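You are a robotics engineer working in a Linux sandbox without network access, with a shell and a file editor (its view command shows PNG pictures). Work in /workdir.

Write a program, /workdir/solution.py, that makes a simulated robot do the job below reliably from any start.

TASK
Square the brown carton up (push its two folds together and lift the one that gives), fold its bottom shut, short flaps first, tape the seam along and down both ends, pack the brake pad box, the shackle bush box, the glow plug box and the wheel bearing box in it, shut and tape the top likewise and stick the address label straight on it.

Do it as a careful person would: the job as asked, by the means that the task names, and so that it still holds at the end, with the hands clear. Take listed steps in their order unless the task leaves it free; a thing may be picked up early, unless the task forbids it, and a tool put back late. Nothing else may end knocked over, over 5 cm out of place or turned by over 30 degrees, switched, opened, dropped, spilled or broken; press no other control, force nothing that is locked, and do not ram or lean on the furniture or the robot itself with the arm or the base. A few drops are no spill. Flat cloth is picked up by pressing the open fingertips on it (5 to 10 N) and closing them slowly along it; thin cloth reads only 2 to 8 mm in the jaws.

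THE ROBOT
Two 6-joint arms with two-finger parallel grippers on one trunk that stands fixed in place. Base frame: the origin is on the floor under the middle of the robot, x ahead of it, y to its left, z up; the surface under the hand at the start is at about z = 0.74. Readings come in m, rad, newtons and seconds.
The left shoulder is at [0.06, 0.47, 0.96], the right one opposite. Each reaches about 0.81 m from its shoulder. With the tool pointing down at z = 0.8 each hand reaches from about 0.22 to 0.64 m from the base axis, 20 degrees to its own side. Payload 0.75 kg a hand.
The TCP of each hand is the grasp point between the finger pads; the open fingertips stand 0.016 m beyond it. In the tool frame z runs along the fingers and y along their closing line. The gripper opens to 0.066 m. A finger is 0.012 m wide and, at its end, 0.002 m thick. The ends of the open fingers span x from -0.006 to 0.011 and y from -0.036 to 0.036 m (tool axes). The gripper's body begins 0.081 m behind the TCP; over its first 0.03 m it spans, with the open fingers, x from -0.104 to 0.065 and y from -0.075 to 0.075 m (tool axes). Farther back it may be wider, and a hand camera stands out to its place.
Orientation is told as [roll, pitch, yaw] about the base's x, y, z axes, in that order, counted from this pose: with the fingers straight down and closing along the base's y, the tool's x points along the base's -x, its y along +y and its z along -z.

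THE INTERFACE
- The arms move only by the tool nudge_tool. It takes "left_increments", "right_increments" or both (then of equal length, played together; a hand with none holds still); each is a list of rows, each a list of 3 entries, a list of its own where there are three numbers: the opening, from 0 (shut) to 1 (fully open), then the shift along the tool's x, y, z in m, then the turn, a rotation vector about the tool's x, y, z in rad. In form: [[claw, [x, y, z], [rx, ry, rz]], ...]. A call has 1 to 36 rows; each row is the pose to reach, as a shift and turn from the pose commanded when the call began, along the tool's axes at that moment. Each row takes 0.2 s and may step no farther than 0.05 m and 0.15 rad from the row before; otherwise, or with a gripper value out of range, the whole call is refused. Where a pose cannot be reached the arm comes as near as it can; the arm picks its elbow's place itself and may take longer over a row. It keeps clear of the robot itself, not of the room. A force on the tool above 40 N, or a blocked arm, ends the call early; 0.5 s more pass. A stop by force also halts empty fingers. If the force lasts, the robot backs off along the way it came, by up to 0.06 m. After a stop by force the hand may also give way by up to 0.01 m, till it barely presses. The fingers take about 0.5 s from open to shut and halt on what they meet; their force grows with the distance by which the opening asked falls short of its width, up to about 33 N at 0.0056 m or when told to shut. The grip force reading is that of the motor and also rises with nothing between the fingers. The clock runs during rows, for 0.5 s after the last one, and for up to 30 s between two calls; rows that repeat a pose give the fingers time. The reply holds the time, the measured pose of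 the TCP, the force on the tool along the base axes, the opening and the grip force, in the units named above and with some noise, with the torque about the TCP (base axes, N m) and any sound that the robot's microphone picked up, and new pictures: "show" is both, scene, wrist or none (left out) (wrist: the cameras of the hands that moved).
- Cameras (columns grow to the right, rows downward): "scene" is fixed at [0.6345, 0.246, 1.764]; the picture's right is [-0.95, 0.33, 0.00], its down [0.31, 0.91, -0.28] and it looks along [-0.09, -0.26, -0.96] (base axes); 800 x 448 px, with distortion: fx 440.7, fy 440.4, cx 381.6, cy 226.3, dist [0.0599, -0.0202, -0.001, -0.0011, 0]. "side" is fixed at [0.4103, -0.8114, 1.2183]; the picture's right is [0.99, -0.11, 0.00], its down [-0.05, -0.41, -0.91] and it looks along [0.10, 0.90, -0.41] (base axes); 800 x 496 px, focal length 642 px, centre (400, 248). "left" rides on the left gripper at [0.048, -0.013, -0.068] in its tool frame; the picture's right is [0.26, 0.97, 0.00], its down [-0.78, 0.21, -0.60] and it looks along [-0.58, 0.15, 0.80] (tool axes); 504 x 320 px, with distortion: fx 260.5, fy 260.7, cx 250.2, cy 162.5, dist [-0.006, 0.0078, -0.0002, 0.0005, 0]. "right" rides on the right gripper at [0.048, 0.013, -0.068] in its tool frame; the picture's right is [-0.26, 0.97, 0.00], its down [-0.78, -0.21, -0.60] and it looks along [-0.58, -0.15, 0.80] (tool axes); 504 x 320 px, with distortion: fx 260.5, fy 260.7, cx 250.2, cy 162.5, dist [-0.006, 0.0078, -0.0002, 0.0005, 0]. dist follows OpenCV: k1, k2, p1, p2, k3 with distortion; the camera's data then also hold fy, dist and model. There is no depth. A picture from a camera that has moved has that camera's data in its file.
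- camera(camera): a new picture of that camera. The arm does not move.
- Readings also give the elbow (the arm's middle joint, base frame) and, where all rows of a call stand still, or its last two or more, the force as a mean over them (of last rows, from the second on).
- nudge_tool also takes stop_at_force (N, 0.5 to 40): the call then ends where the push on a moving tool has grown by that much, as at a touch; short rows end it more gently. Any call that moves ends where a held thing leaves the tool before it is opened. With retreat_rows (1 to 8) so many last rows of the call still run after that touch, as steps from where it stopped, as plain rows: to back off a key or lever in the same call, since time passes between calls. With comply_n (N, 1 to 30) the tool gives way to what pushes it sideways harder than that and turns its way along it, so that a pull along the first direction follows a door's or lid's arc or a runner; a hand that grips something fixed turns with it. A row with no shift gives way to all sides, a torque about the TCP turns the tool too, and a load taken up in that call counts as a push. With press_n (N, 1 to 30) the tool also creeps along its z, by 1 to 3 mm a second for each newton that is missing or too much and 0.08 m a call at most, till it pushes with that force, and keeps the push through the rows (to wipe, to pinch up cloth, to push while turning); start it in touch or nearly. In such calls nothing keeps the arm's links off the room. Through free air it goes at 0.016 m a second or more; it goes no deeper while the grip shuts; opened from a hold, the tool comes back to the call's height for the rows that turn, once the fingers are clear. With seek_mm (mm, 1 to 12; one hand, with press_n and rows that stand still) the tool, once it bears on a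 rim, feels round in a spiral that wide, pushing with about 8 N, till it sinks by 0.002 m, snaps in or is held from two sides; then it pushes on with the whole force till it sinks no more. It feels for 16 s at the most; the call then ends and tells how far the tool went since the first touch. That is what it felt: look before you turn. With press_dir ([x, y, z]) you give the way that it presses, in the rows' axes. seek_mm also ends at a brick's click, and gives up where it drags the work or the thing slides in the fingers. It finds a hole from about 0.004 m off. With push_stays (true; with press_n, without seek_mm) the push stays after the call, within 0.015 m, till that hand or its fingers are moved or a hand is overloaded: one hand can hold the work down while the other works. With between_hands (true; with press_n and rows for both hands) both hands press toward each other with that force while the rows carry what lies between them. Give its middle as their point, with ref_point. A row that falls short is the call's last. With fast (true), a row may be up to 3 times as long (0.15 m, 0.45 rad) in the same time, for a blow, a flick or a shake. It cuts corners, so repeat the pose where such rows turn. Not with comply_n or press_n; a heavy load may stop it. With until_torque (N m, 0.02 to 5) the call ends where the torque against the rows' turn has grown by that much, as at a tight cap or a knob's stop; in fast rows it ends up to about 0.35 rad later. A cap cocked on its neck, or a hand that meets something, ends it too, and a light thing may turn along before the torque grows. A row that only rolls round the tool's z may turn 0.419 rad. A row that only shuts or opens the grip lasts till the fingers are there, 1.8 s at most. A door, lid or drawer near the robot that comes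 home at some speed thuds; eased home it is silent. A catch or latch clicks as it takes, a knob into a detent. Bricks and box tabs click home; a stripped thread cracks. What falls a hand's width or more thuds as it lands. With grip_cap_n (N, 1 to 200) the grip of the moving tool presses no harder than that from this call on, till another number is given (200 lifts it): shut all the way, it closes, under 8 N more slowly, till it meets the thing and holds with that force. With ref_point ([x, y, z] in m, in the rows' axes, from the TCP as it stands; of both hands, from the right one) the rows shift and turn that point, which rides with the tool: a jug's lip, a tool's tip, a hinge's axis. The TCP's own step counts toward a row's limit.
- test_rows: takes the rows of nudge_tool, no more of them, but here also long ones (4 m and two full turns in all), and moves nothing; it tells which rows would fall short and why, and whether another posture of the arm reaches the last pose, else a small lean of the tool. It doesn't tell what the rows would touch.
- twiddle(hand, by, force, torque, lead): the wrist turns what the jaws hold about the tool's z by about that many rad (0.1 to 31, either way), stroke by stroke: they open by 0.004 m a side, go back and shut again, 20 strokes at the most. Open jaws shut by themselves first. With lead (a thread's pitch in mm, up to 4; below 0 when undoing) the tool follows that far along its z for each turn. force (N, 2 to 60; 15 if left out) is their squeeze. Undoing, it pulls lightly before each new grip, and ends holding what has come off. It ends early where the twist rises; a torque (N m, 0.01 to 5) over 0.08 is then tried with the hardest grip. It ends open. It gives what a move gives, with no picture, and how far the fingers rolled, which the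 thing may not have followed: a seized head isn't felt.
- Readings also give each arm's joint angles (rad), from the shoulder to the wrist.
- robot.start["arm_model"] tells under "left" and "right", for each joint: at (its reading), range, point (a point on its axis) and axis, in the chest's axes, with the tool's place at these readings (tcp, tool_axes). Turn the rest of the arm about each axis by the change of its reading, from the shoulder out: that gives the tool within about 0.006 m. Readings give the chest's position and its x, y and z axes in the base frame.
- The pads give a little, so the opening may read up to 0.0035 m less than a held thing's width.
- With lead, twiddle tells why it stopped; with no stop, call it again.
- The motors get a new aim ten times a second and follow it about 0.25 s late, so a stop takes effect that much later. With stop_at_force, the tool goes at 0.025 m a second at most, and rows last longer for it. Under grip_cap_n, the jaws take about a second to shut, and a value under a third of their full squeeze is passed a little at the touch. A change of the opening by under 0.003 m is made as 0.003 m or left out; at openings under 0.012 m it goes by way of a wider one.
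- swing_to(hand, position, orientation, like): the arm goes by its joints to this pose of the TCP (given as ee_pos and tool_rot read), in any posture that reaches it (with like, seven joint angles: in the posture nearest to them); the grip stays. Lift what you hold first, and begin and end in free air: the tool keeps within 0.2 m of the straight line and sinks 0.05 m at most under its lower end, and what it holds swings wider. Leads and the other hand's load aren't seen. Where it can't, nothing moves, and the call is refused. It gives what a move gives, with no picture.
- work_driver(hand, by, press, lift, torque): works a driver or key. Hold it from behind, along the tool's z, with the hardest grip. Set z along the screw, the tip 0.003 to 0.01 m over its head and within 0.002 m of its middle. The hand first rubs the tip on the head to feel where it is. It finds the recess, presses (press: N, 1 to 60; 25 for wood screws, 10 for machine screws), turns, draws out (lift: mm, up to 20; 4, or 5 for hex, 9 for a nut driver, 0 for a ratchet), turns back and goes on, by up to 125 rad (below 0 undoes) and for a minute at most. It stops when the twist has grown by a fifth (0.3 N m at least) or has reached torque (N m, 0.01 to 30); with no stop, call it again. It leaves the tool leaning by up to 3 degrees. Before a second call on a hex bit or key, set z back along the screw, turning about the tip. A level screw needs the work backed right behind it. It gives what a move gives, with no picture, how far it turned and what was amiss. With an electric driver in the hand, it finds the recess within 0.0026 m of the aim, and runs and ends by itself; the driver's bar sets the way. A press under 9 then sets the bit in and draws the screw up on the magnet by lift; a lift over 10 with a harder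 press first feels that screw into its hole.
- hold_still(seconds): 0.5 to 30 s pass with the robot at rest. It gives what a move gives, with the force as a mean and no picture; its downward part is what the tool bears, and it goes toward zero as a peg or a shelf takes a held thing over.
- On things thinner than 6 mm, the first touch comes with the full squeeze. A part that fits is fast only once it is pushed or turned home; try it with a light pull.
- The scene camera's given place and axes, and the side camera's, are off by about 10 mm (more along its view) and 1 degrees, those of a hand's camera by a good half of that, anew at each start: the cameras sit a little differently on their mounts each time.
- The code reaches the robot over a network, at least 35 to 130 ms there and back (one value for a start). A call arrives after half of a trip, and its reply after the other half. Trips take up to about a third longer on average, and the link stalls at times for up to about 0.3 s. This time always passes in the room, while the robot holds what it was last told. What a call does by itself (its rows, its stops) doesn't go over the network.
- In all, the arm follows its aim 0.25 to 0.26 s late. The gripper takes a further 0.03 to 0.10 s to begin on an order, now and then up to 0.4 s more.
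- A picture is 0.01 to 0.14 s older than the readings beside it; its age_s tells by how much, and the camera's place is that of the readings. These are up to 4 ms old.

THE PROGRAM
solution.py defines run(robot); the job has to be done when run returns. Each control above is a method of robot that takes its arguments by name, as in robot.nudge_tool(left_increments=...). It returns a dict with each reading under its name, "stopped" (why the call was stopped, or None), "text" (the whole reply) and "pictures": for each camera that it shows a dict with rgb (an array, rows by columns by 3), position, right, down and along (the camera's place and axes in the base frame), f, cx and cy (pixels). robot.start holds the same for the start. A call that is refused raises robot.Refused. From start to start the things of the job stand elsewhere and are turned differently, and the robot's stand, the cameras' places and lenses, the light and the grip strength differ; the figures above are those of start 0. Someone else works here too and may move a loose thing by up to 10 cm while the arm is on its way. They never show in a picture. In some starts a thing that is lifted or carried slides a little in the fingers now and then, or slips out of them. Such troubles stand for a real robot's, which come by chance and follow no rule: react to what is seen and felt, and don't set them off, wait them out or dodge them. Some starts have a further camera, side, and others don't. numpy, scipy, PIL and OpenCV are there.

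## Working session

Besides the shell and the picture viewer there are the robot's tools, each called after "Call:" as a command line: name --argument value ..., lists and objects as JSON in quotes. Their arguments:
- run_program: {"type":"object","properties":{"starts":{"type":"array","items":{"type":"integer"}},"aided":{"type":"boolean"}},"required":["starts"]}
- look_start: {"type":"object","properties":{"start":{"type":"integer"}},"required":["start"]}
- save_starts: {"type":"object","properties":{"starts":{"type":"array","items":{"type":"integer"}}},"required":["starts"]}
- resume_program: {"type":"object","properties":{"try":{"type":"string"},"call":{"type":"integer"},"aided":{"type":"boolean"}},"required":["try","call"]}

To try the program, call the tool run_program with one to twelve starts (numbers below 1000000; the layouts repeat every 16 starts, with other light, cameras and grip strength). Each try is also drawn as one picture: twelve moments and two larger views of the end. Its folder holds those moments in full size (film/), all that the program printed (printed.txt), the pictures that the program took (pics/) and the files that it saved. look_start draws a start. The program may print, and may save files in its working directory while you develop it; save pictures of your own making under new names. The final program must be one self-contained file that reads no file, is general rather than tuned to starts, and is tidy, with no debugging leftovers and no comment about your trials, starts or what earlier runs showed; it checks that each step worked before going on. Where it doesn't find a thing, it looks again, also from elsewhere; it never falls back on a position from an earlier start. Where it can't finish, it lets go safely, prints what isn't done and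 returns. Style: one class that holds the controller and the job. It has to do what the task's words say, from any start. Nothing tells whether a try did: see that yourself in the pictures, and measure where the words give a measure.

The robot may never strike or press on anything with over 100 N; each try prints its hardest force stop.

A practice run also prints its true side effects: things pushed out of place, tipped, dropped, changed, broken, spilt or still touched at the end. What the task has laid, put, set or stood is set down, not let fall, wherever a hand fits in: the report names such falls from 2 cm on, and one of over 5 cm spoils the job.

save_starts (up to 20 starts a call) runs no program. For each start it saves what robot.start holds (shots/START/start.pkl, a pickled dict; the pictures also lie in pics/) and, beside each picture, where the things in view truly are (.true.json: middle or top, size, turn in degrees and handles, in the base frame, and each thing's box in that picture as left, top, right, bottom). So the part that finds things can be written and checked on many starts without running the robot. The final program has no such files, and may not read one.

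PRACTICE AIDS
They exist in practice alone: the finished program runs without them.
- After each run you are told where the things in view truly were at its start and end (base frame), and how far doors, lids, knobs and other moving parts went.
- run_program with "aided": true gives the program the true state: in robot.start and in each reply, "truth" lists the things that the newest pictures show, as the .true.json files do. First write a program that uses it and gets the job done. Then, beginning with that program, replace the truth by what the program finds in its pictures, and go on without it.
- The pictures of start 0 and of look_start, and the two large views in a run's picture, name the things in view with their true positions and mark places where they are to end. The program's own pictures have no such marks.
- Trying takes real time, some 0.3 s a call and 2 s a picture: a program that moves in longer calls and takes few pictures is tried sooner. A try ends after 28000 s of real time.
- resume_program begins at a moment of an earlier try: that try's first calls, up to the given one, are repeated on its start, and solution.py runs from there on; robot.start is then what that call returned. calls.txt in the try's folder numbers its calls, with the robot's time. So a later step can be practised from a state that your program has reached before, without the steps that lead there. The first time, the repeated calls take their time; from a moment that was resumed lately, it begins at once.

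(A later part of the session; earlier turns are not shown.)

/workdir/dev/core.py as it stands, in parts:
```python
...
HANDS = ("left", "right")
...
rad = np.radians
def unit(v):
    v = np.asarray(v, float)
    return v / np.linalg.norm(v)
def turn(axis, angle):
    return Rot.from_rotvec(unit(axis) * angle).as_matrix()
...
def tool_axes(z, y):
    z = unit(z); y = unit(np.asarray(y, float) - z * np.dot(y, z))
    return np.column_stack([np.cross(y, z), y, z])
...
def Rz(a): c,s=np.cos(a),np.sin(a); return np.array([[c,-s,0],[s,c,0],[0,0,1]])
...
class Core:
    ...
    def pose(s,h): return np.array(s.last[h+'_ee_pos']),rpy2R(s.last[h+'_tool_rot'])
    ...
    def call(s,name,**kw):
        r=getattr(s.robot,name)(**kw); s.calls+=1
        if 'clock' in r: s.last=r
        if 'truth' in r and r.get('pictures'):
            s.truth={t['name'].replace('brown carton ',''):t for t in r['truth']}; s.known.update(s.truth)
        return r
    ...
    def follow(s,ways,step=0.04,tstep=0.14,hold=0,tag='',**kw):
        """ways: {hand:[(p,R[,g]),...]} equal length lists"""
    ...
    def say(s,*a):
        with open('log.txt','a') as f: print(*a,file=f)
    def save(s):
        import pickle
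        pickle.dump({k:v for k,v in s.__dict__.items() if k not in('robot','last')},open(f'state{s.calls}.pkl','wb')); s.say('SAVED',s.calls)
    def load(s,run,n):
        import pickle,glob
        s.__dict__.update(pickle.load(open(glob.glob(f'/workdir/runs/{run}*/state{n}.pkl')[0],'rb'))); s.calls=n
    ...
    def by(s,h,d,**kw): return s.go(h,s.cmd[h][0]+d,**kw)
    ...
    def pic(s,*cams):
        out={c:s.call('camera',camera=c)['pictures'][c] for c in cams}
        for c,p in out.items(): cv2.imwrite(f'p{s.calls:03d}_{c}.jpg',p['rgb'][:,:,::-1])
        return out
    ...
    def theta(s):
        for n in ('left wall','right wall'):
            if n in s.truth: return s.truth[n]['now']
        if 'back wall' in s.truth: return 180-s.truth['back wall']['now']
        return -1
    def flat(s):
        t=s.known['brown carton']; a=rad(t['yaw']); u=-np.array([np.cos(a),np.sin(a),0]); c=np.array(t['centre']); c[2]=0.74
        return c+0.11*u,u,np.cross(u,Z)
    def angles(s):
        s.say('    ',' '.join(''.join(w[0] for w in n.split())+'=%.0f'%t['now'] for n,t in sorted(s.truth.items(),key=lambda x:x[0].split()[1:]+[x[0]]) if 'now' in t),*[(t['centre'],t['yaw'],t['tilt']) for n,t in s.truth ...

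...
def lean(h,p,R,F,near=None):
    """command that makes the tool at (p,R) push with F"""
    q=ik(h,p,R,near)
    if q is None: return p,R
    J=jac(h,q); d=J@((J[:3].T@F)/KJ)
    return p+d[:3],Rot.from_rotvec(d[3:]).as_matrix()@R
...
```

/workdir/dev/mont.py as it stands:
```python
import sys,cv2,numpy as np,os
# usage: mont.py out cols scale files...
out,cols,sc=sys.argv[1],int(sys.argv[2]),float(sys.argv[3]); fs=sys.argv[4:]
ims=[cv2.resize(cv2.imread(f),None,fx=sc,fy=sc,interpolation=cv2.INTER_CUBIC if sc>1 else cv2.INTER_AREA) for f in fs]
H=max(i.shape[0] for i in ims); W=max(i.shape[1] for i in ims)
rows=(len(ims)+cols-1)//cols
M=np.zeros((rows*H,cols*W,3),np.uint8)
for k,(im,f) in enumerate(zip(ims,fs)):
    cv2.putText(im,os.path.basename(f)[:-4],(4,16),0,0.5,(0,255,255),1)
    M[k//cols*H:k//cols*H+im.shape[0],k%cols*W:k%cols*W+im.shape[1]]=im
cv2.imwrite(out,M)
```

```bash
cd /workdir; cat $(ls -d runs/* | tail -1)/log.txt | cut -c1-170; ls $(ls -d runs/* | tail -1)
```

```text
1 t2  l:[0.35, 0.296, 0.954] e[0, -4, 4] F[0, -1, 2] o0.0000 r:[0.347, -0.397, 0.948] e[-3, 3, -2] F[4, 1, 0] o0.0000
3 t7 v25 l:[0.456, 0.108, 0.77] e[1, -2, 6] F[0, 0, 3] o0.0000 r:[0.459, -0.295, 0.77] e[4, 3, 4] F[0, 0, 1] o0.0000
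4 t8 v25 l:[0.455, 0.11, 0.757] e[2, -2, 11] F[-3, 3, 11] o0.0000 r:[0.457, -0.29, 0.759] e[2, 8, 6] F[0, 2, 5] o0.0000
5 t10 v25 l:[0.458, 0.1, 0.757] e[15, 19, 3] F[-5, 12, 6] o0.0000 r:[0.45, -0.283, 0.758] e[-1, -7, -1] F[-5, -8, 0] o0.0000
[0.0029 0.0086 0.0027] [-0.0047  0.0032  0.0018]
6 t12 v25 l:[0.458, 0.1, 0.757] e[21, 31, -5] F[-4, 16, 4] o0.0000 r:[0.448, -0.283, 0.776] e[6, -34, -11] F[3, -14, -4] o0.0000
     fbf=0 lbf=0 rbf=-0 btf=0 ltf=0 bw=178 lw=2 rw=2 ([0.457, -0.02, 0.748], -92.0, 2)
8 t14 v25 l:[0.459, 0.1, 0.757] e[33, 50, -10] F[-5, 25, 6] o0.0000 r:[0.448, -0.282, 0.777] e[11, -51, -12] F[-4, -24, 0] o0.0000
     bbf=0 lbf=0 rbf=-0 btf=0 ltf=0 bw=170 lw=10 rw=10 ([0.458, -0.021, 0.742], -92.0, 0)
10 t17 v25 l:[0.458, 0.104, 0.757] e[0, -7, -2] F[6, -6, 0] o0.0000 r:[0.449, -0.288, 0.759] e[-1, 5, 0] F[3, 2, -1] o0.0000
11 t19 v25 l:[0.453, 0.112, 0.844] e[-5, 1, -13] F[0, 0, -3] o0.0000 r:[0.441, -0.291, 0.85] e[-9, 3, -7] F[0, 0, -3] o0.0000
12 t22  l:[0.349, 0.296, 0.947] e[-1, -4, -3] F[4, -3, -1] o0.0000 r:[0.351, -0.396, 0.947] e[1, 4, -3] F[5, 2, 1] o0.0000
14 t25 u35 l:[0.464, 0.116, 0.77] e[-1, -2, 6] F[-3, 1, 2] o0.0000 r:[0.452, -0.289, 0.767] e[2, 4, 1] F[0, 0, 2] o0.0000
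15 t26 u35 l:[0.462, 0.117, 0.753] e[0, -2, 9] F[-7, 5, 9] o0.0000 r:[0.453, -0.289, 0.756] e[2, 4, 3] F[1, 0, 2] o0.0000
16 t28 u35 l:[0.467, 0.107, 0.753] e[15, 19, 3] F[-5, 12, 6] o0.0000 r:[0.447, -0.278, 0.756] e[-1, -7, 0] F[-6, -7, 3] o0.0000
[ 0.0029  0.0076 -0.0001] [-0.0041  0.0035 -0.0004]
17 t30 u35 l:[0.468, 0.106, 0.753] e[23, 31, -4] F[-6, 18, 5] o0.0000 r:[0.442, -0.278, 0.772] e[3, -33, -13] F[-1, -14, -3] o0.0000
     bbf=0 lbf=0 rbf=-0 btf=0 ltf=0 bw=178 lw=2 rw=2 ([0.462, -0.015, 0.747], -94.0, 3)
19 t32 u35 l:[0.469, 0.106, 0.753] e[36, 50, -9] F[-3, 25, 4] o0.0000 r:[0.445, -0.277, 0.775] e[10, -50, -13] F[-6, -24, 0] o0.0000
     bbf=0 lbf=0 rbf=-0 btf=0 ltf=0 bw=178 lw=2 rw=2 ([0.463, -0.014, 0.748], -94.0, 3)
21 t35 u35 l:[0.466, 0.109, 0.753] e[-1, -7, -2] F[5, -4, -1] o0.0000 r:[0.444, -0.282, 0.755] e[-3, 6, -3] F[5, 2, -3] o0.0000
22 t37 u35 l:[0.464, 0.115, 0.842] e[-3, -1, -12] F[0, -1, -3] o0.0000 r:[0.44, -0.285, 0.847] e[-6, 3, -9] F[0, 0, -3] o0.0000
23 t38  l:[0.354, 0.297, 0.949] e[5, -3, -1] F[5, -3, -1] o0.0000 r:[0.348, -0.396, 0.948] e[-2, 4, -2] F[4, 1, 1] o0.0000
25 t41 u35 l:[0.465, 0.133, 0.763] e[-1, -2, 0] F[-5, 3, 2] o0.0061 r:[0.435, -0.271, 0.771] e[5, 3, 5] F[1, 1, 3] o0.0000
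26 t43 u35 l:[0.465, 0.133, 0.755] e[2, -3, 11] F[-8, 7, 16] o0.0058 r:[0.434, -0.272, 0.757] e[4, 3, 4] F[1, 0, 2] o0.0000
27 t45 u35 l:[0.468, 0.127, 0.756] e[16, 22, 4] F[-6, 14, 8] o0.0055 r:[0.427, -0.258, 0.758] e[-1, -5, 0] F[-3, -6, 2] o0.0000
[0.0039 0.0098 0.0025] [-0.0041  0.0045  0.002 ]
28 t47 u35 l:[0.47, 0.126, 0.756] e[23, 32, -3] F[-2, 14, 3] o0.0043 r:[0.422, -0.258, 0.773] e[2, -30, -15] F[-2, -15, -4] o0.0000
     lbf=0 rbf=0 btf=0 ltf=0 rtf=0 bw=178 lw=2 rw=2 ([0.455, 0.004, 0.746], -97.0, 2)
30 t49 u35 l:[0.472, 0.125, 0.756] e[38, 51, -7] F[-5, 25, 5] o0.0035 r:[0.424, -0.258, 0.775] e[7, -46, -16] F[-4, -23, -3] o0.0000
     lbf=0 rbf=0 btf=0 ltf=0 rtf=0 bw=178 lw=2 rw=2 ([0.457, 0.003, 0.747], -97.0, 3)
32 t52 u35 l:[0.469, 0.13, 0.756] e[0, -7, -2] F[5, -5, -1] o0.0055 r:[0.424, -0.262, 0.758] e[-2, 6, -2] F[4, 2, -2] o0.0000
33 t54 u35 l:[0.463, 0.135, 0.845] e[-6, -2, -10] F[2, 0, -4] o0.0061 r:[0.422, -0.265, 0.849] e[-5, 3, -9] F[0, 0, -3] o0.0000
34 t55  l:[0.353, 0.3, 0.948] e[3, 1, -2] F[5, -2, -1] o0.0000 r:[0.353, -0.395, 0.95] e[3, 5, 0] F[5, 0, 0] o0.0000
36 t60 v20 l:[0.476, 0.135, 0.768] e[3, -2, 3] F[1, 0, 2] o0.0000 r:[0.433, -0.267, 0.77] e[3, 1, 4] F[0, 0, 2] o0.0000
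37 t61 v20 l:[0.474, 0.136, 0.757] e[4, -3, 11] F[-6, 5, 14] o0.0000 r:[0.433, -0.266, 0.758] e[2, 1, 5] F[-1, -1, 3] o0.0000
38 t63 v20 l:[0.473, 0.125, 0.757] e[15, 19, 3] F[-5, 11, 8] o0.0000 r:[0.427, -0.255, 0.759] e[-1, -8, 0] F[-3, -6, 2] o0.0000
[0.0023 0.006  0.0021] [-0.0045  0.0011  0.003 ]
39 t65 v20 l:[0.474, 0.124, 0.757] e[23, 35, -4] F[-5, 17, 5] o0.0000 r:[0.423, -0.255, 0.774] e[2, -30, -15] F[-3, -14, -4] o0.0000
     lbf=0 rbf=0 btf=0 ltf=0 rtf=0 bw=178 lw=2 rw=2 ([0.458, 0.006, 0.747], -98.0, 2)
41 t67 v20 l:[0.476, 0.123, 0.757] e[38, 56, -8] F[-5, 26, 4] o0.0000 r:[0.423, -0.255, 0.775] e[6, -46, -17] F[-3, -23, -2] o0.0000
     lbf=0 rbf=0 btf=0 ltf=0 rtf=0 bw=172 lw=8 rw=8 ([0.459, 0.005, 0.742], -98.0, 0)
43 t70 v20 l:[0.474, 0.127, 0.757] e[-1, -8, -2] F[7, -6, 1] o0.0000 r:[0.426, -0.259, 0.759] e[0, 6, -2] F[3, 2, -1] o0.0000
44 t72 v20 l:[0.47, 0.136, 0.845] e[-4, 1, -12] F[0, 0, -3] o0.0000 r:[0.42, -0.262, 0.853] e[-6, 3, -6] F[0, -1, -4] o0.0000
45 t75  l:[0.352, 0.296, 0.947] e[2, -4, -3] F[5, -3, 0] o0.0000 r:[0.35, -0.394, 0.946] e[0, 6, -4] F[4, 2, -1] o0.0000
47 t79 v32 l:[0.478, 0.138, 0.771] e[-1, -3, 7] F[1, 0, 3] o0.0000 r:[0.431, -0.264, 0.77] e[2, 2, 4] F[0, 0, 2] o0.0000
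48 t81 v32 l:[0.475, 0.14, 0.758] e[-1, -3, 13] F[-12, 8, 16] o0.0000 r:[0.431, -0.263, 0.757] e[2, 3, 4] F[1, 0, 1] o0.0000
49 t82 v32 l:[0.478, 0.128, 0.758] e[15, 18, 4] F[-4, 10, 6] o0.0000 r:[0.426, -0.254, 0.757] e[-1, -8, -1] F[-6, -8, 2] o0.0000
[0.0019 0.0049 0.0043] [-0.004   0.0007  0.0008]
50 t85 v32 l:[0.479, 0.126, 0.759] e[24, 33, -1] F[-4, 16, 6] o0.0000 r:[0.423, -0.253, 0.774] e[3, -29, -14] F[-1, -12, -3] o0.0000
     bbf=0 lbf=0 rbf=0 ltf=0 rtf=0 bw=178 lw=2 rw=2 ([0.462, 0.008, 0.747], -98.0, 3)
52 t86 v32 l:[0.482, 0.12, 0.763] e[40, 49, -2] F[-4, 23, 7] o0.0000 r:[0.423, -0.252, 0.775] e[6, -44, -15] F[-5, -21, -3] o0.0000
     lbf=0 rbf=0 ftf=0 ltf=-0 rtf=0 bw=178 lw=2 rw=2 ([0.464, 0.008, 0.747], -98.0, 3)
54 t90 v32 l:[0.478, 0.131, 0.758] e[-1, -7, -2] F[7, -4, -1] o0.0000 r:[0.423, -0.259, 0.756] e[-2, 5, -3] F[4, 3, -2] o0.0000
55 t91 v32 l:[0.471, 0.136, 0.844] e[-9, -1, -14] F[0, -1, -3] o0.0000 r:[0.421, -0.261, 0.845] e[-4, 3, -12] F[0, 0, -3] o0.0000
56 t94  l:[0.352, 0.296, 0.949] e[2, -4, -1] F[4, -3, 1] o0.0000 r:[0.35, -0.396, 0.948] e[0, 4, -2] F[5, 2, 0] o0.0000
calls.txt
film
film.png
log.pkl
log.txt
p002_scene.jpg
p007_side.jpg
p009_side.jpg
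p013_scene.jpg
p018_side.jpg
p020_side.jpg
p024_scene.jpg
p029_side.jpg
p031_side.jpg
p035_scene.jpg
p040_side.jpg
p042_side.jpg
p046_scene.jpg
p051_side.jpg
p053_side.jpg
pics
printed.txt
solution.py
```

```bash
cd /workdir; cat > solution.py <<'E'
import sys; sys.path.insert(0,'/workdir/dev')
from core import *
def run(robot):
    b=Core(robot); b.grip={h:0 for h in HANDS}
    T=np.array([0,0,0.016])
    def tip(h): p,R=b.pose(h); return (p+R@T)
    LF,u,v=b.flat(); RF=LF-0.37*u
    def do(*ps,step=0.01,pic=False):
        w={'left':[],'right':[]}
        for l,r,F,dn,tl,tr in ps:
            RL=tool_axes(-Z*np.cos(rad(tl))-u*np.sin(rad(tl)),v); RR=tool_axes(-Z*np.cos(rad(tr))+u*np.sin(rad(tr)),u)
            d=unit(l-r); w['left'].append((*lean('left',l-RL@T,RL,-F*np.dot(d,u)*u-dn*Z),0)); w['right'].append((*lean('right',r-RR@T,RR,F*d),0))
        b.follow(w,step=step,hold=2)
        if pic: b.pic('side'); b.angles()
    do((LF+0.018*u+0.1*Z,RF-0.012*u+0.1*Z,0,0,23,5),(LF+0.018*u+0.01*Z,RF-0.012*u+0.01*Z,0,0,23,5),step=0.04)
    do((LF+0.018*u-0.004*Z,RF-0.012*u-0.003*Z,0,3,23,5))
    hl=tip('left')[2]-0.74; hr=tip('right')[2]-0.74
    do((LF+0.003*u+(hl-0.002)*Z,RF-0.005*u+(hr-0.002)*Z,6,3,23,5))
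    l0=tip('left'); r0=tip('right'); b.say(np.round(l0-LF,4),np.round(r0-RF,4))
    def arc(th,F,sh=0,tl=23,tr=5): return (l0-0.001*Z-sh*u,r0-sh*u+0.15*(u*(1-np.cos(rad(th)))+Z*(np.sin(rad(th))-0.035)),F,2,tl,tr)
    do(arc(2,12),arc(14,12),arc(14,19),pic=True)
    if b.theta()<4: return
    do(arc(22,12),arc(30,8),arc(40,6,0.02,28),pic=True); b.save()
    do(arc(50,5,0.04,35),arc(60,5,0.06,42),pic=True)
    do(arc(70,4,0.07,48),arc(80,4,0.08,52),arc(90,4,0.08,55),pic=True); b.save()
    do(arc(80,0,0.08,55),pic=True)
    do(arc(70,0,0.08,55),pic=True)
    do(arc(60,0,0.08,55),pic=True)
    do(arc(50,0,0.08,55),pic=True)
    b.call('hold_still',seconds=10); b.pic('side'); b.angles()
    do(arc(60,4,0.08,55),arc(70,4,0.08,55),arc(80,4,0.08,60),arc(90,4,0.08,60),arc(100,4,0.08,60),pic=True); b.save()
    do(arc(90,0,0.08,55),arc(80,0,0.08,55),arc(70,0,0.08,55),arc(60,0,0.08,55),pic=True); b.save()
E
```

```text
(no output)
```

Call:
run_program --starts '[12]' --aided true

```text
start 12: the program ran to its end; ended at 44 s after 25 calls; force stops 0; side effects: carton left is still touched; carton right is still touched; picture: runs/016_start12/film.png
truly, at the start (base frame, m): brown carton middle [0.455, -0.025, 0.742], turned -90.0 degrees; brake pad box middle [0.33, 0.177, 0.759], turned -94.0 degrees; brown carton inside top [0.41, -0.025, 0.818], turned -90.0 degrees; shackle bush box middle [0.678, 0.224, 0.76], turned 68.0 degrees; glow plug box middle [0.415, 0.177, 0.752], turned -91.0 degrees; wheel bearing box middle [0.542, 0.268, 0.751], turned 94.0 degrees; address label middle [0.39, 0.317, 0.815], turned -90.0 degrees; brown carton front bottom flap middle [0.366, -0.025, 0.742], turned to 0.0 degrees (shut 90.0, open 0.0);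 brown carton left bottom flap middle [0.37, 0.01, 0.748], turned to 0.0 degrees (shut 90.0, open 0.0); brown carton back bottom flap middle [0.366, -0.175, 0.751], turned to 0.0 degrees (shut 90.0, open 0.0); brown carton left wall middle [0.455, 0.01, 0.748], turned to 2.0 degrees (shut 90.0, open 0.0); brown carton back wall middle [0.455, -0.175, 0.751], turned to 178.0 degrees (shut 90.0, open 0.0); brown carton right bottom flap middle [0.37, -0.21, 0.744], turned to -0.0 degrees (shut 90.0, open 0.0); brown carton right wall middle [0.455, -0.21, 0.744], turned to 2.0 degrees (shut 90.0, open 0.0); brown carton left top flap middle [0.54, 0.01, 0.748], turned to 0.0 degrees (shut 90.0, open 0.0); brown carton front top flap middle [0.544, -0.025, 0.742], turned to 0.0 degrees (shut 90.0, open 0.0)
truly, at the end (base frame, m): brown carton middle [0.457, -0.103, 0.745], turned -93.0 degrees; brake pad box middle [0.33, 0.177, 0.759], turned -94.0 degrees; shackle bush box middle [0.678, 0.224, 0.76], turned 68.0 degrees; glow plug box middle [0.415, 0.177, 0.752], turned -91.0 degrees; wheel bearing box middle [0.542, 0.268, 0.751], turned 94.0 degrees; address label middle [0.39, 0.317, 0.815], turned -90.0 degrees; brown carton left wall middle [0.461, -0.025, 0.819], turned to 65.9 degrees (shut 90.0, open 0.0); brown carton right wall middle [0.448, -0.247, 0.81], turned to 65.9 degrees (shut 90.0, open 0.0); brown carton left bottom flap middle [0.377, -0.02, 0.819], turned to 0.0 degrees (shut 90.0, open 0.0); brown carton right top flap middle [0.533, -0.252, 0.81], turned to -0.0 degrees (shut 90.0, open 0.0); brown carton left top flap middle [0.546, -0.03, 0.819], turned to 0.0 degrees (shut 90.0, open 0.0); brown carton right bottom flap middle [0.363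, -0.242, 0.81], turned to -0.0 degrees (shut 90.0, open 0.0); brown carton back wall middle [0.453, -0.169, 0.884], turned to 114.1 degrees (shut 90.0, open 0.0); red tape gun middle [0.459, -0.383, 0.769], turned 1.0 degrees; brown carton back top flap middle [0.542, -0.174, 0.884], turned to 0.0 degrees (shut 90.0, open 0.0); brown carton back bottom flap middle [0.364, -0.163, 0.884], turned to 0.0 degrees (shut 90.0, open 0.0)
truly, parts that move: brown carton front bottom flap turns from 90 (shut) to 0 (open) degrees: 0 at the start, 0 to 0 on the way, -0 at the end; brown carton left bottom flap turns from 90 (shut) to 0 (open) degrees: 0 at the start, 0 to 0 on the way, 0 at the end; brown carton back bottom flap turns from 90 (shut) to 0 (open) degrees: 0 at the start, 0 to 0 on the way, 0 at the end; brown carton left wall turns from 90 (shut) to 0 (open) degrees: 2 at the start, 2 to 105.2 on the way, 65.9 at the end; brown carton back wall turns from 90 (shut) to 0 (open) degrees: 178 at the start, 74.8 to 178 on the way, 114.1 at the end; brown carton right bottom flap turns from 90 (shut) to 0 (open) degrees: -0 at the start, -0 to -0 on the way, -0 at the end; brown carton right wall turns from 90 (shut) to 0 (open) degrees: 2 at the start, 2 to 105.2 on the way, 65.9 at the end; brown carton left top flap turns from 90 (shut) to 0 (open) degrees: 0 at the start, 0 to 0 on the way, 0 at the end
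```

```bash
cd /workdir; D=$(ls -d runs/* | tail -1); cat $D/log.txt | cut -c1-170; python3 dev/mont.py v/m.png 4 0.5 $D/p0*.jpg
```

```text
1 t4  l:[0.455, 0.104, 0.768] e[0, -6, 3] F[-2, 1, 2] o0.0000 r:[0.452, -0.294, 0.769] e[-3, 4, 3] F[1, 0, 2] o0.0000
2 t5  l:[0.454, 0.104, 0.757] e[1, -7, 11] F[-2, 3, 9] o0.0000 r:[0.451, -0.292, 0.756] e[-4, 7, 3] F[-4, 0, 6] o0.0000
3 t7  l:[0.458, 0.099, 0.757] e[15, 19, 2] F[-7, 13, 7] o0.0000 r:[0.45, -0.285, 0.756] e[-1, -9, -1] F[-6, -8, 1] o0.0000
[0.0033 0.008  0.0025] [-0.0046  0.002  -0.0004]
4 t10  l:[0.459, 0.099, 0.757] e[33, 49, -9] F[-8, 26, 6] o0.0000 r:[0.447, -0.283, 0.778] e[10, -51, -13] F[-2, -22, -1] o0.0000
     bbf=0 lbf=0 rbf=-0 btf=0 ltf=0 bw=169 lw=11 rw=11 ([0.458, -0.021, 0.742], -92.0, 0)
6 t13  l:[0.462, 0.086, 0.757] e[15, 19, 1] F[-4, 12, 7] o0.0000 r:[0.445, -0.271, 0.84] e[0, -17, -7] F[0, -7, -1] o0.0000
     bbf=0 lbf=0 rbf=-0 ltf=0 rtf=-0 bw=143 lw=37 rw=37 ([0.459, -0.036, 0.743], -93.0, 1)
SAVED 7
8 t15  l:[0.47, 0.054, 0.757] e[22, 20, 4] F[-6, 13, 9] o0.0000 r:[0.448, -0.269, 0.875] e[2, -12, -5] F[-1, -6, 1] o0.0000
     bbf=0 lbf=0 rbf=-0 btf=0 ltf=0 rtf=-0 bw=123 lw=57 rw=57 ([0.465, -0.069, 0.744], -94.0, 1)
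10 t18  l:[0.466, 0.026, 0.757] e[16, 7, 8] F[2, 3, 4] o0.0000 r:[0.446, -0.211, 0.903] e[0, -5, 4] F[-5, -5, 1] o0.0000
     bbf=0 lbf=0 rbf=-0 btf=0 ltf=0 rtf=-0 bw=87 lw=93 rw=93 ([0.459, -0.097, 0.746], -95.0, 2)
SAVED 11
12 t20  l:[0.466, 0.026, 0.757] e[9, -2, 10] F[1, 2, 5] o0.0000 r:[0.448, -0.24, 0.895] e[-2, 1, -3] F[5, 2, 0] o0.0000
     bbf=0 lbf=0 rbf=-0 btf=0 ltf=0 rtf=-0 bw=97 lw=83 rw=83 ([0.46, -0.098, 0.746], -95.0, 2)
14 t21  l:[0.466, 0.026, 0.757] e[9, -2, 10] F[0, 2, 7] o0.0000 r:[0.449, -0.264, 0.887] e[-2, 1, -4] F[6, 2, 0] o0.0000
     bbf=0 lbf=0 rbf=-0 btf=0 ltf=0 rtf=-0 bw=107 lw=73 rw=73 ([0.461, -0.098, 0.745], -94.0, 2)
16 t23  l:[0.466, 0.026, 0.757] e[9, -2, 10] F[0, 2, 7] o0.0000 r:[0.45, -0.287, 0.877] e[-1, 2, -3] F[5, 2, -1] o0.0000
     bbf=0 lbf=0 rbf=-0 ltf=0 rtf=-0 bw=117 lw=63 rw=63 ([0.462, -0.098, 0.745], -93.0, 2)
18 t25  l:[0.466, 0.026, 0.757] e[9, -2, 10] F[0, 3, 7] o0.0000 r:[0.449, -0.308, 0.862] e[-2, 2, -3] F[4, 1, 1] o0.0000
     bbf=0 lbf=0 rbf=-0 ltf=0 rtf=-0 bw=127 lw=53 rw=53 ([0.462, -0.097, 0.745], -93.0, 2)
     bbf=0 lbf=0 rbf=-0 ltf=0 rtf=-0 bw=127 lw=53 rw=53 ([0.462, -0.097, 0.745], -93.0, 2)
22 t40  l:[0.461, 0.02, 0.757] e[11, 0, 9] F[2, 1, 5] o0.0000 r:[0.445, -0.186, 0.898] e[0, -6, 1] F[-5, -5, 1] o0.0000
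     bbf=0 lbf=0 rbf=-0 btf=0 ltf=0 rtf=-0 bw=75 lw=105 rw=105 ([0.452, -0.104, 0.749], -96.0, 1)
SAVED 23
24 t44  l:[0.46, 0.02, 0.757] e[3, -7, 10] F[-1, -1, 4] o0.0000 r:[0.448, -0.288, 0.877] e[-2, 1, -4] F[6, 2, 0] o0.0000
     lbf=0 rbf=-0 btf=0 ltf=0 rtf=-0 bw=114 lw=66 rw=66 ([0.457, -0.103, 0.745], -93.0, 2)
SAVED 25
```

View /workdir/v/m.png

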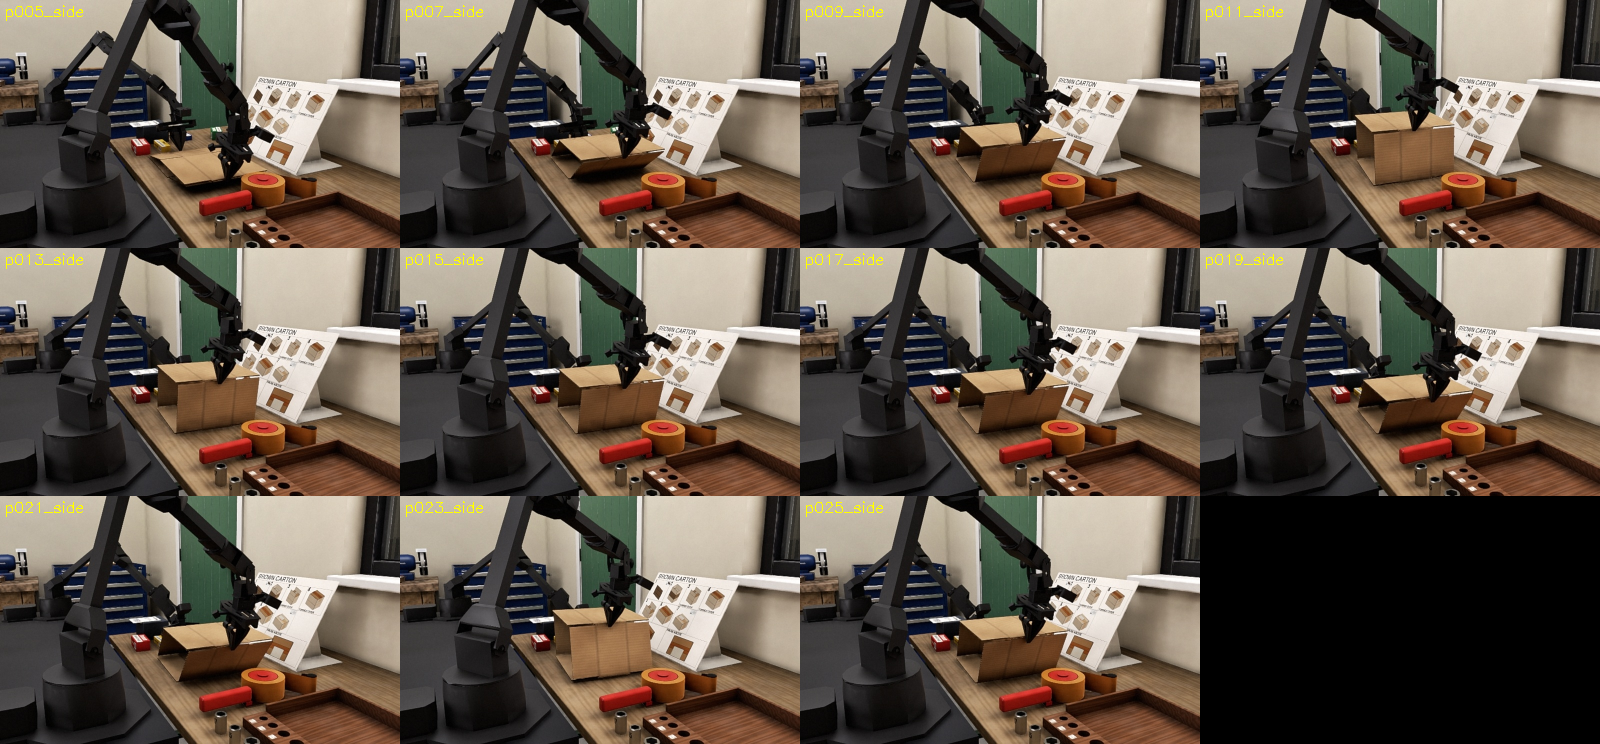

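```bash
cd /workdir; cat > solution.py <<'E'
import sys; sys.path.insert(0,'/workdir/dev')
from core import *
def run(robot):
    b=Core(robot); b.load('016',25)
    T=np.array([0,0,0.016]); LF=np.array([0.455,0.085,0.74]); u=Y; v=X; RF=LF-0.37*u
    def do(*ps,step=0.01,pic=False):
        w={'left':[],'right':[]}
        for l,r,F,dn,tl,tr in ps:
            RL=tool_axes(-Z*np.cos(rad(tl))-u*np.sin(rad(tl)),v); RR=tool_axes(-Z*np.cos(rad(tr))+u*np.sin(rad(tr)),u)
            d=unit(l-r); w['left'].append((*lean('left',l-RL@T,RL,-F*np.dot(d,u)*u-dn*Z),0)); w['right'].append((*lean('right',r-RR@T,RR,F*d),0))
        b.follow(w,step=step,hold=2)
        if pic: b.pic('side'); b.angles()
    l0=LF+[0.0033,0.008,0.0025]; r0=RF+[-0.0046,0.002,-0.0004]
    def arc(th,F,sh=0,tl=23,tr=5): return (l0-0.001*Z-sh*u,r0-sh*u+0.15*(u*(1-np.cos(rad(th)))+Z*(np.sin(rad(th))-0.035)),F,2,tl,tr)
    do(arc(50,0,0.08,55),arc(40,0,0.08,55),pic=True)
    do(arc(30,0,0.08,55),pic=True)
    b.call('hold_still',seconds=10); b.pic('side'); b.angles()
    do(*[arc(a,3,0.08,55) for a in range(40,91,10)],arc(100,3,0.1,70),arc(110,3,0.11,75),pic=True)
    do(arc(120,3,0.12,80),pic=True)
    do(arc(130,3,0.12,80),pic=True)
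    do(*[arc(a,0,0.12,80) for a in range(120,69,-10)],pic=True)
    do(*[arc(a,0,0.12,80) for a in range(60,49,-10)],pic=True); b.save()
E
```

```text
(no output)
```

Call:
resume_program --try "016_start12" --call 25 --aided true

```text
start 12: the program ran to its end; ended at 74 s after 16 calls; force stops 5, the hardest at 44 N; side effects: carton is still touched; carton left is still touched; carton right is still touched; picture: runs/017_start12/film.png
truly, at the start (base frame, m): brown carton middle [0.455, -0.025, 0.742], turned -90.0 degrees; brake pad box middle [0.33, 0.177, 0.759], turned -94.0 degrees; brown carton inside top [0.41, -0.025, 0.818], turned -90.0 degrees; shackle bush box middle [0.678, 0.224, 0.76], turned 68.0 degrees; glow plug box middle [0.415, 0.177, 0.752], turned -91.0 degrees; wheel bearing box middle [0.542, 0.268, 0.751], turned 94.0 degrees; address label middle [0.39, 0.317, 0.815], turned -90.0 degrees; brown carton front bottom flap middle [0.366, -0.025, 0.742], turned to 0.0 degrees (shut 90.0, open 0.0); brown carton left bottom flap middle [0.37, 0.01, 0.748], turned to 0.0 degrees (shut 90.0, open 0.0); brown carton back bottom flap middle [0.366, -0.175, 0.751], turned to 0.0 degrees (shut 90.0, open 0.0); brown carton left wall middle [0.455, 0.01, 0.748], turned to 2.0 degrees (shut 90.0, open 0.0); brown carton back wall middle [0.455, -0.175, 0.751], turned to 178.0 degrees (shut 90.0, open 0.0); brown carton right bottom flap middle [0.37, -0.21, 0.744], turned to -0.0 degrees (shut 90.0, open 0.0); brown carton right wall middle [0.455, -0.21, 0.744], turned to 2.0 degrees (shut 90.0, open 0.0); brown carton left top flap middle [0.54, 0.01, 0.748], turned to 0.0 degrees (shut 90.0, open 0.0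); brown carton front top flap middle [0.544, -0.025, 0.742], turned to 0.0 degrees (shut 90.0, open 0.0)
truly, at the end (base frame, m): brown carton middle [0.47, -0.117, 0.768], turned -104.0 degrees; brake pad box middle [0.33, 0.177, 0.759], turned -94.0 degrees; shackle bush box middle [0.678, 0.224, 0.76], turned 68.0 degrees; glow plug box middle [0.415, 0.177, 0.752], turned -91.0 degrees; wheel bearing box middle [0.542, 0.268, 0.751], turned 94.0 degrees; address label middle [0.39, 0.317, 0.815], turned -90.0 degrees; brown carton right wall middle [0.435, -0.253, 0.811], turned to 79.4 degrees (shut 90.0, open 0.0); brown carton left wall middle [0.489, -0.043, 0.865], turned to 79.4 degrees (shut 90.0, open 0.0); brown carton right top flap middle [0.517, -0.274, 0.811], turned to -0.0 degrees (shut 90.0, open 0.0); brown carton left bottom flap middle [0.407, -0.022, 0.865], turned to 0.0 degrees (shut 90.0, open 0.0); brown carton left top flap middle [0.571, -0.064, 0.865], turned to 0.0 degrees (shut 90.0, open 0.0); brown carton back wall middle [0.455, -0.178, 0.908], turned to 100.6 degrees (shut 90.0, open 0.0); brown carton right bottom flap middle [0.353, -0.232, 0.811], turned to -0.0 degrees (shut 90.0, open 0.0); brown carton back top flap middle [0.541, -0.2, 0.908], turned to 0.0 degrees (shut 90.0, open 0.0); red tape gun middle [0.459, -0.383, 0.769], turned 1.0 degrees; brown carton front bottom flap middle [0.383, -0.095, 0.768], turned to 0.3 degrees (shut 90.0, open 0.0)
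truly, parts that move: brown carton front bottom flap turns from 90 (shut) to 0 (open) degrees: 0 at the start, 0 to 0.3 on the way, 0.3 at the end; brown carton left bottom flap turns from 90 (shut) to 0 (open) degrees: 0 at the start, 0 to 0 on the way, 0 at the end; brown carton back bottom flap turns from 90 (shut) to 0 (open) degrees: 0 at the start, 0 to 0 on the way, 0 at the end; brown carton left wall turns from 90 (shut) to 0 (open) degrees: 2 at the start, 2 to 133.1 on the way, 79.4 at the end; brown carton back wall turns from 90 (shut) to 0 (open) degrees: 178 at the start, 46.9 to 178 on the way, 100.6 at the end; brown carton right bottom flap turns from 90 (shut) to 0 (open) degrees: -0 at the start, -0 to -0 on the way, -0 at the end; brown carton right wall turns from 90 (shut) to 0 (open) degrees: 2 at the start, 2 to 133.1 on the way, 79.4 at the end; brown carton left top flap turns from 90 (shut) to 0 (open) degrees: 0 at the start, 0 to 0 on the way, 0 at the end
```

```bash
cd /workdir; D=$(ls -d runs/* | tail -1); cat $D/log.txt | cut -c1-170; python3 dev/mont.py v/m.png 4 0.5 $D/p0*.jpg
```

```text
26 t46  l:[0.46, 0.02, 0.757] e[3, -7, 10] F[-2, 0, 5] o0.0000 r:[0.452, -0.325, 0.852] e[1, 4, 5] F[2, 1, 2] o0.0000
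     lbf=0 rbf=-0 btf=0 ltf=0 rtf=-0 bw=132 lw=48 rw=48 ([0.458, -0.103, 0.745], -93.0, 2)
28 t48  l:[0.46, 0.02, 0.757] e[3, -7, 10] F[0, 1, 5] o0.0000 r:[0.453, -0.343, 0.829] e[3, 1, 3] F[0, -2, 4] o0.0000
     lbf=0 rbf=-0 btf=0 ltf=0 rtf=-0 bw=144 lw=36 rw=36 ([0.459, -0.103, 0.745], -92.0, 2)
     lbf=0 rbf=-0 btf=0 ltf=0 rtf=-0 bw=144 lw=36 rw=36 ([0.459, -0.103, 0.745], -92.0, 2)
32 t64  l:[0.474, 0.011, 0.774] e[0, 0, 0] F[-2, 1, 1] o0.0000 r:[0.45, -0.209, 0.897] e[0, 0, 0] F[4, 3, 0] o0.0000 stopped in row 23 (left hand): the force on the tool 
     bbf=0 lbf=0 rbf=-0 btf=0 ltf=0 rtf=-0 bw=75 lw=105 rw=105 ([0.463, -0.112, 0.758], -97.0, 7)
34 t66  l:[0.493, 0.001, 0.794] e[0, 0, 0] F[4, -5, 0] o0.0000 r:[0.446, -0.188, 0.882] e[0, 0, 0] F[5, 3, -1] o0.0000 stopped in row 6 (left hand): the force on the tool
     fbf=0 lbf=0 rbf=-0 btf=0 ltf=0 rtf=-0 bw=59 lw=121 rw=121 ([0.463, -0.117, 0.767], -107.0, 13)
36 t68  l:[0.493, 0.002, 0.795] e[0, 0, 0] F[-1, 0, 1] o0.0000 r:[0.448, -0.165, 0.868] e[0, 0, 0] F[5, 5, 0] o0.0000 stopped in row 8 (left hand): the force on the tool 
     bbf=0 lbf=0 rbf=-0 ftf=0 ltf=0 rtf=-0 bw=47 lw=133 rw=133 ([0.462, -0.115, 0.768], -108.0, 14)
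38 t70  l:[0.492, 0.002, 0.796] e[0, 0, 0] F[1, -1, 0] o0.0000 r:[0.451, -0.18, 0.879] e[0, 0, 0] F[-2, -3, 2] o0.0000 stopped in row 8 (left hand): the force on the tool
     fbf=0 lbf=0 rbf=-0 btf=0 ltf=0 rtf=-0 bw=54 lw=126 rw=126 ([0.465, -0.116, 0.769], -106.0, 14)
40 t74  l:[0.494, 0.001, 0.797] e[0, 0, 0] F[0, -1, 0] o0.0000 r:[0.45, -0.299, 0.876] e[0, 0, 0] F[-4, -5, 3] o0.0000 stopped in row 14 (left hand): the force on the too
     lbf=0 rbf=-0 btf=0 ltf=0 rtf=-0 bw=101 lw=79 rw=79 ([0.47, -0.117, 0.768], -104.0, 14)
SAVED 41
```

View /workdir/v/m.png

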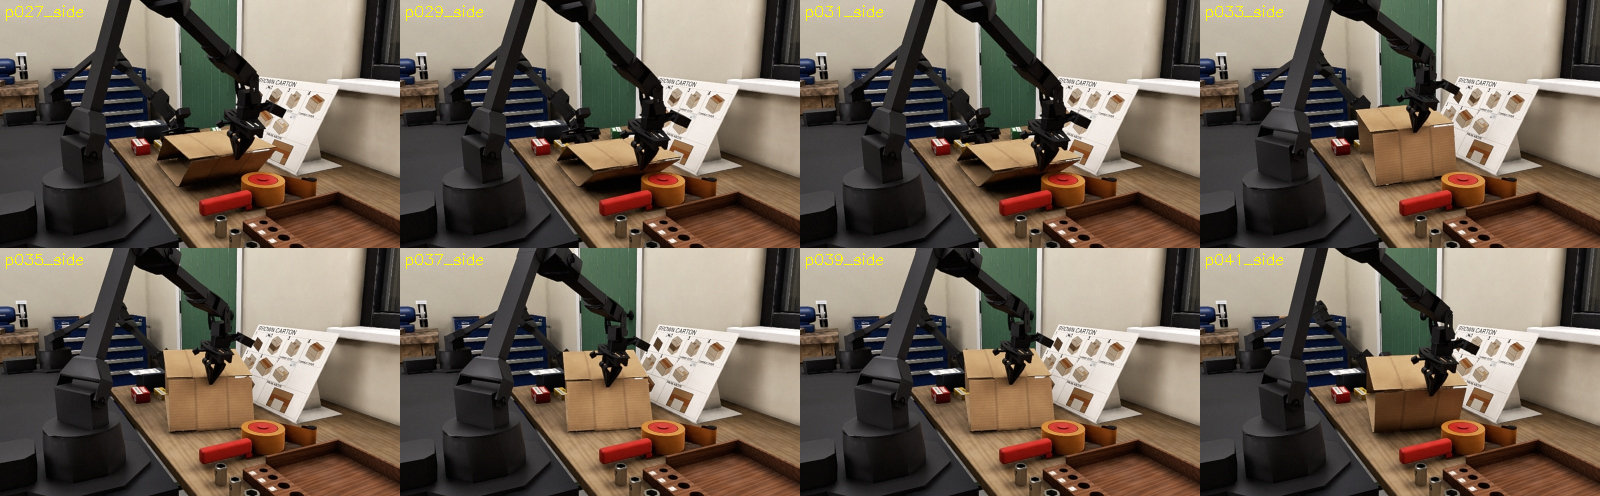

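```bash
cd /workdir; cat > solution.py <<'E'
import sys; sys.path.insert(0,'/workdir/dev')
from core import *
def run(robot):
    b=Core(robot); b.load('016',11)
    u=Rz(rad(-5))@Y; v=np.cross(u,Z)
    def look(): b.pic('side'); b.angles()
    b.by('left',0.02*u+0.012*Z,step=0.005); look()
    R=tool_axes(-Z*np.cos(rad(30))-u*np.sin(rad(30)),u)
    b.follow({'left':[(b.cmd['left'][0]+0.05*u+0.1*Z,None),([0.4,0.08,0.95],R)]}); look()
    t=b.known['brown carton']; c=np.array(t['centre']); c[2]=0.74+0.1545
    H=c-0.0505*v+0.06*u
    def at(a,r=0.055,off=0.0): a=rad(a); return (H+r*(-v*np.cos(a)-Z*np.sin(a))+(0.004+off)*(Z*np.cos(a)-v*np.sin(a)))
    def P(a,**k):
        Ra=turn(u,-rad(min(max(a,0),100)*0.5))@R
        return (at(a,**k)-0.016*Ra[:,2],Ra)
    b.follow({'left':[P(-30)]})
    for top in (25,50,90,120):
        b.follow({'left':[P(a) for a in range(-10,top+1,5)]},hold=2); look()
        b.follow({'left':[P(a) for a in range(top,-31,-10)]},hold=2); look()
    b.call('hold_still',seconds=20); look()
    b.save()
E
```

```text
(no output)
```

Call:
resume_program --try "016_start12" --call 11 --aided true

```text
start 12: the program ran to its end; ended at 64 s after 23 calls; force stops 0; side effects: carton left top is still touched; carton front bottom is still touched; picture: runs/018_start12/film.png
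truly, at the start (base frame, m): brown carton middle [0.455, -0.025, 0.742], turned -90.0 degrees; brake pad box middle [0.33, 0.177, 0.759], turned -94.0 degrees; brown carton inside top [0.41, -0.025, 0.818], turned -90.0 degrees; shackle bush box middle [0.678, 0.224, 0.76], turned 68.0 degrees; glow plug box middle [0.415, 0.177, 0.752], turned -91.0 degrees; wheel bearing box middle [0.542, 0.268, 0.751], turned 94.0 degrees; address label middle [0.39, 0.317, 0.815], turned -90.0 degrees; brown carton front bottom flap middle [0.366, -0.025, 0.742], turned to 0.0 degrees (shut 90.0, open 0.0); brown carton left bottom flap middle [0.37, 0.01, 0.748], turned to 0.0 degrees (shut 90.0, open 0.0); brown carton back bottom flap middle [0.366, -0.175, 0.751], turned to 0.0 degrees (shut 90.0, open 0.0); brown carton left wall middle [0.455, 0.01, 0.748], turned to 2.0 degrees (shut 90.0, open 0.0); brown carton back wall middle [0.455, -0.175, 0.751], turned to 178.0 degrees (shut 90.0, open 0.0); brown carton right bottom flap middle [0.37, -0.21, 0.744], turned to -0.0 degrees (shut 90.0, open 0.0); brown carton right wall middle [0.455, -0.21, 0.744], turned to 2.0 degrees (shut 90.0, open 0.0); brown carton left top flap middle [0.54, 0.01, 0.748], turned to 0.0 degrees (shut 90.0, open 0.0); brown carton front top flap middle [0.544, -0.025, 0.742], turned to 0.0 degrees (shut 90.0, open 0.0)
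truly, at the end (base frame, m): brown carton middle [0.315, -0.06, 0.797], turned -59.0 degrees; brake pad box middle [0.33, 0.177, 0.759], turned -94.0 degrees; brown carton inside top [0.297, -0.116, 0.864], turned -59.0 degrees; shackle bush box middle [0.678, 0.224, 0.76], turned 68.0 degrees; glow plug box middle [0.41, 0.178, 0.752], turned -96.0 degrees; wheel bearing box middle [0.542, 0.268, 0.751], turned 94.0 degrees; address label middle [0.39, 0.317, 0.815], turned -90.0 degrees; brown carton left top flap middle [0.377, 0.001, 0.858], turned to 0.0 degrees (shut 90.0, open 0.0); brown carton left wall middle [0.305, -0.044, 0.858], turned to 31.4 degrees (shut 90.0, open 0.0); brown carton back wall middle [0.394, -0.19, 0.804], turned to 148.6 degrees (shut 90.0, open 0.0); brown carton back top flap middle [0.47, -0.143, 0.804], turned to 0.0 degrees (shut 90.0, open 0.0); brown carton front top flap middle [0.39, -0.014, 0.797], turned to 0.4 degrees (shut 90.0, open 0.0); brown carton back bottom flap middle [0.318, -0.236, 0.804], turned to -0.1 degrees (shut 90.0, open 0.0); brown carton right wall middle [0.404, -0.206, 0.743], turned to 31.4 degrees (shut 90.0, open 0.0); brown carton right top flap middle [0.476, -0.162, 0.744], turned to 1.1 degrees (shut 90.0, open 0.0); brown carton left bottom flap middle [0.232, -0.088, 0.858], turned to 0.0 degrees (shut 90.0, open 0.0)
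truly, parts that move: brown carton front bottom flap turns from 90 (shut) to 0 (open) degrees: 0 at the start, 0 to 0 on the way, 0 at the end; brown carton left bottom flap turns from 90 (shut) to 0 (open) degrees: 0 at the start, 0 to 0 on the way, 0 at the end; brown carton back bottom flap turns from 90 (shut) to 0 (open) degrees: 0 at the start, -0.1 to 0 on the way, -0.1 at the end; brown carton left wall turns from 90 (shut) to 0 (open) degrees: 2 at the start, 2 to 93.4 on the way, 31.4 at the end; brown carton back wall turns from 90 (shut) to 0 (open) degrees: 178 at the start, 86.6 to 178 on the way, 148.6 at the end; brown carton right bottom flap turns from 90 (shut) to 0 (open) degrees: -0 at the start, -0 to -0 on the way, -0 at the end; brown carton right wall turns from 90 (shut) to 0 (open) degrees: 2 at the start, 2 to 93.4 on the way, 31.4 at the end; brown carton left top flap turns from 90 (shut) to 0 (open) degrees: 0 at the start, 0 to 0 on the way, 0 at the end
```

```bash
cd /workdir; D=$(ls -d runs/* | tail -1); cat $D/log.txt | cut -c1-170; python3 dev/mont.py v/m.png 4 0.5 $D/p0*.jpg
```

```text
12 t19  l:[0.453, 0.035, 0.757] e[1, -4, -4] F[6, -4, -1] o0.0000
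     bbf=0 lbf=0 rbf=-0 btf=0 ltf=0 rtf=-0 bw=89 lw=91 rw=91 ([0.452, -0.089, 0.746], -92.0, 2)
14 t23  l:[0.402, 0.085, 0.938] e[2, 5, -12] F[0, 3, -4] o0.0000
     bbf=0 lbf=0 rbf=-0 btf=0 ltf=0 rtf=-0 bw=96 lw=84 rw=84 ([0.394, -0.012, 0.858], -97.0, 48)
16 t24  l:[0.305, 0.062, 0.934] e[1, -2, -5] F[4, -4, 0] o0.0000
17 t27  l:[0.297, 0.064, 0.886] e[2, 0, -3] F[3, -4, -2] o0.0000
     bbf=-0 lbf=0 btf=0 ftf=0 ltf=0 rtf=1 bw=145 lw=35 rw=35 ([0.299, -0.053, 0.806], -55.0, 35)
19 t30  l:[0.299, 0.064, 0.927] e[-3, 0, -8] F[1, 0, -4] o0.0000
     bbf=-0 lbf=0 btf=0 ftf=0 ltf=0 rtf=1 bw=145 lw=35 rw=35 ([0.299, -0.053, 0.806], -55.0, 35)
21 t33  l:[0.31, 0.064, 0.872] e[4, 0, 4] F[2, 0, 3] o0.0000
     bbf=-0 lbf=0 btf=0 ftf=0 ltf=0 rtf=1 bw=148 lw=32 rw=32 ([0.31, -0.057, 0.8], -57.0, 32)
23 t36  l:[0.301, 0.065, 0.929] e[-3, 1, -11] F[0, 0, -4] o0.0000
     bbf=-0 lbf=0 btf=0 ftf=0 ltf=0 rtf=1 bw=148 lw=32 rw=32 ([0.31, -0.058, 0.8], -57.0, 32)
25 t40  l:[0.316, 0.063, 0.869] e[6, -1, 6] F[0, 0, 2] o0.0000 left hand out of reach, approached as far as the arm can: row 15 (row 15: the arm can't take that pose from
     bbf=-0 lbf=0 btf=0 ftf=0 ltf=0 rtf=1 bw=148 lw=32 rw=32 ([0.314, -0.06, 0.798], -58.0, 31)
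27 t41  l:[0.318, 0.063, 0.868] e[6, -1, 8] F[-1, -1, 1] o0.0000 left hand out of reach, approached as far as the arm can: row 1 (row 1: the arm can't take that pose from
     bbf=-0 lbf=0 btf=0 ftf=0 ltf=0 rtf=1 bw=149 lw=31 rw=31 ([0.315, -0.06, 0.798], -59.0, 30)
29 t42  l:[0.315, 0.063, 0.866] e[4, 0, 4] F[0, 0, 0] o0.0000 left hand out of reach, approached as far as the arm can: row 1 (row 1: the arm can't take that pose from th
     bbf=-0 lbf=0 btf=0 ftf=0 ltf=0 rtf=1 bw=149 lw=31 rw=31 ([0.315, -0.06, 0.798], -59.0, 30)
31 t43  l:[0.316, 0.064, 0.867] e[4, 0, 6] F[0, 1, 2] o0.0000 left hand out of reach, approached as far as the arm can: row 1 (row 1: the arm can't take that pose from th
     bbf=-0 lbf=0 btf=0 ftf=0 ltf=0 rtf=1 bw=149 lw=31 rw=31 ([0.315, -0.06, 0.798], -59.0, 30)
     bbf=-0 lbf=0 btf=0 ftf=0 ltf=0 rtf=1 bw=149 lw=31 rw=31 ([0.315, -0.06, 0.797], -59.0, 30)
SAVED 34
```

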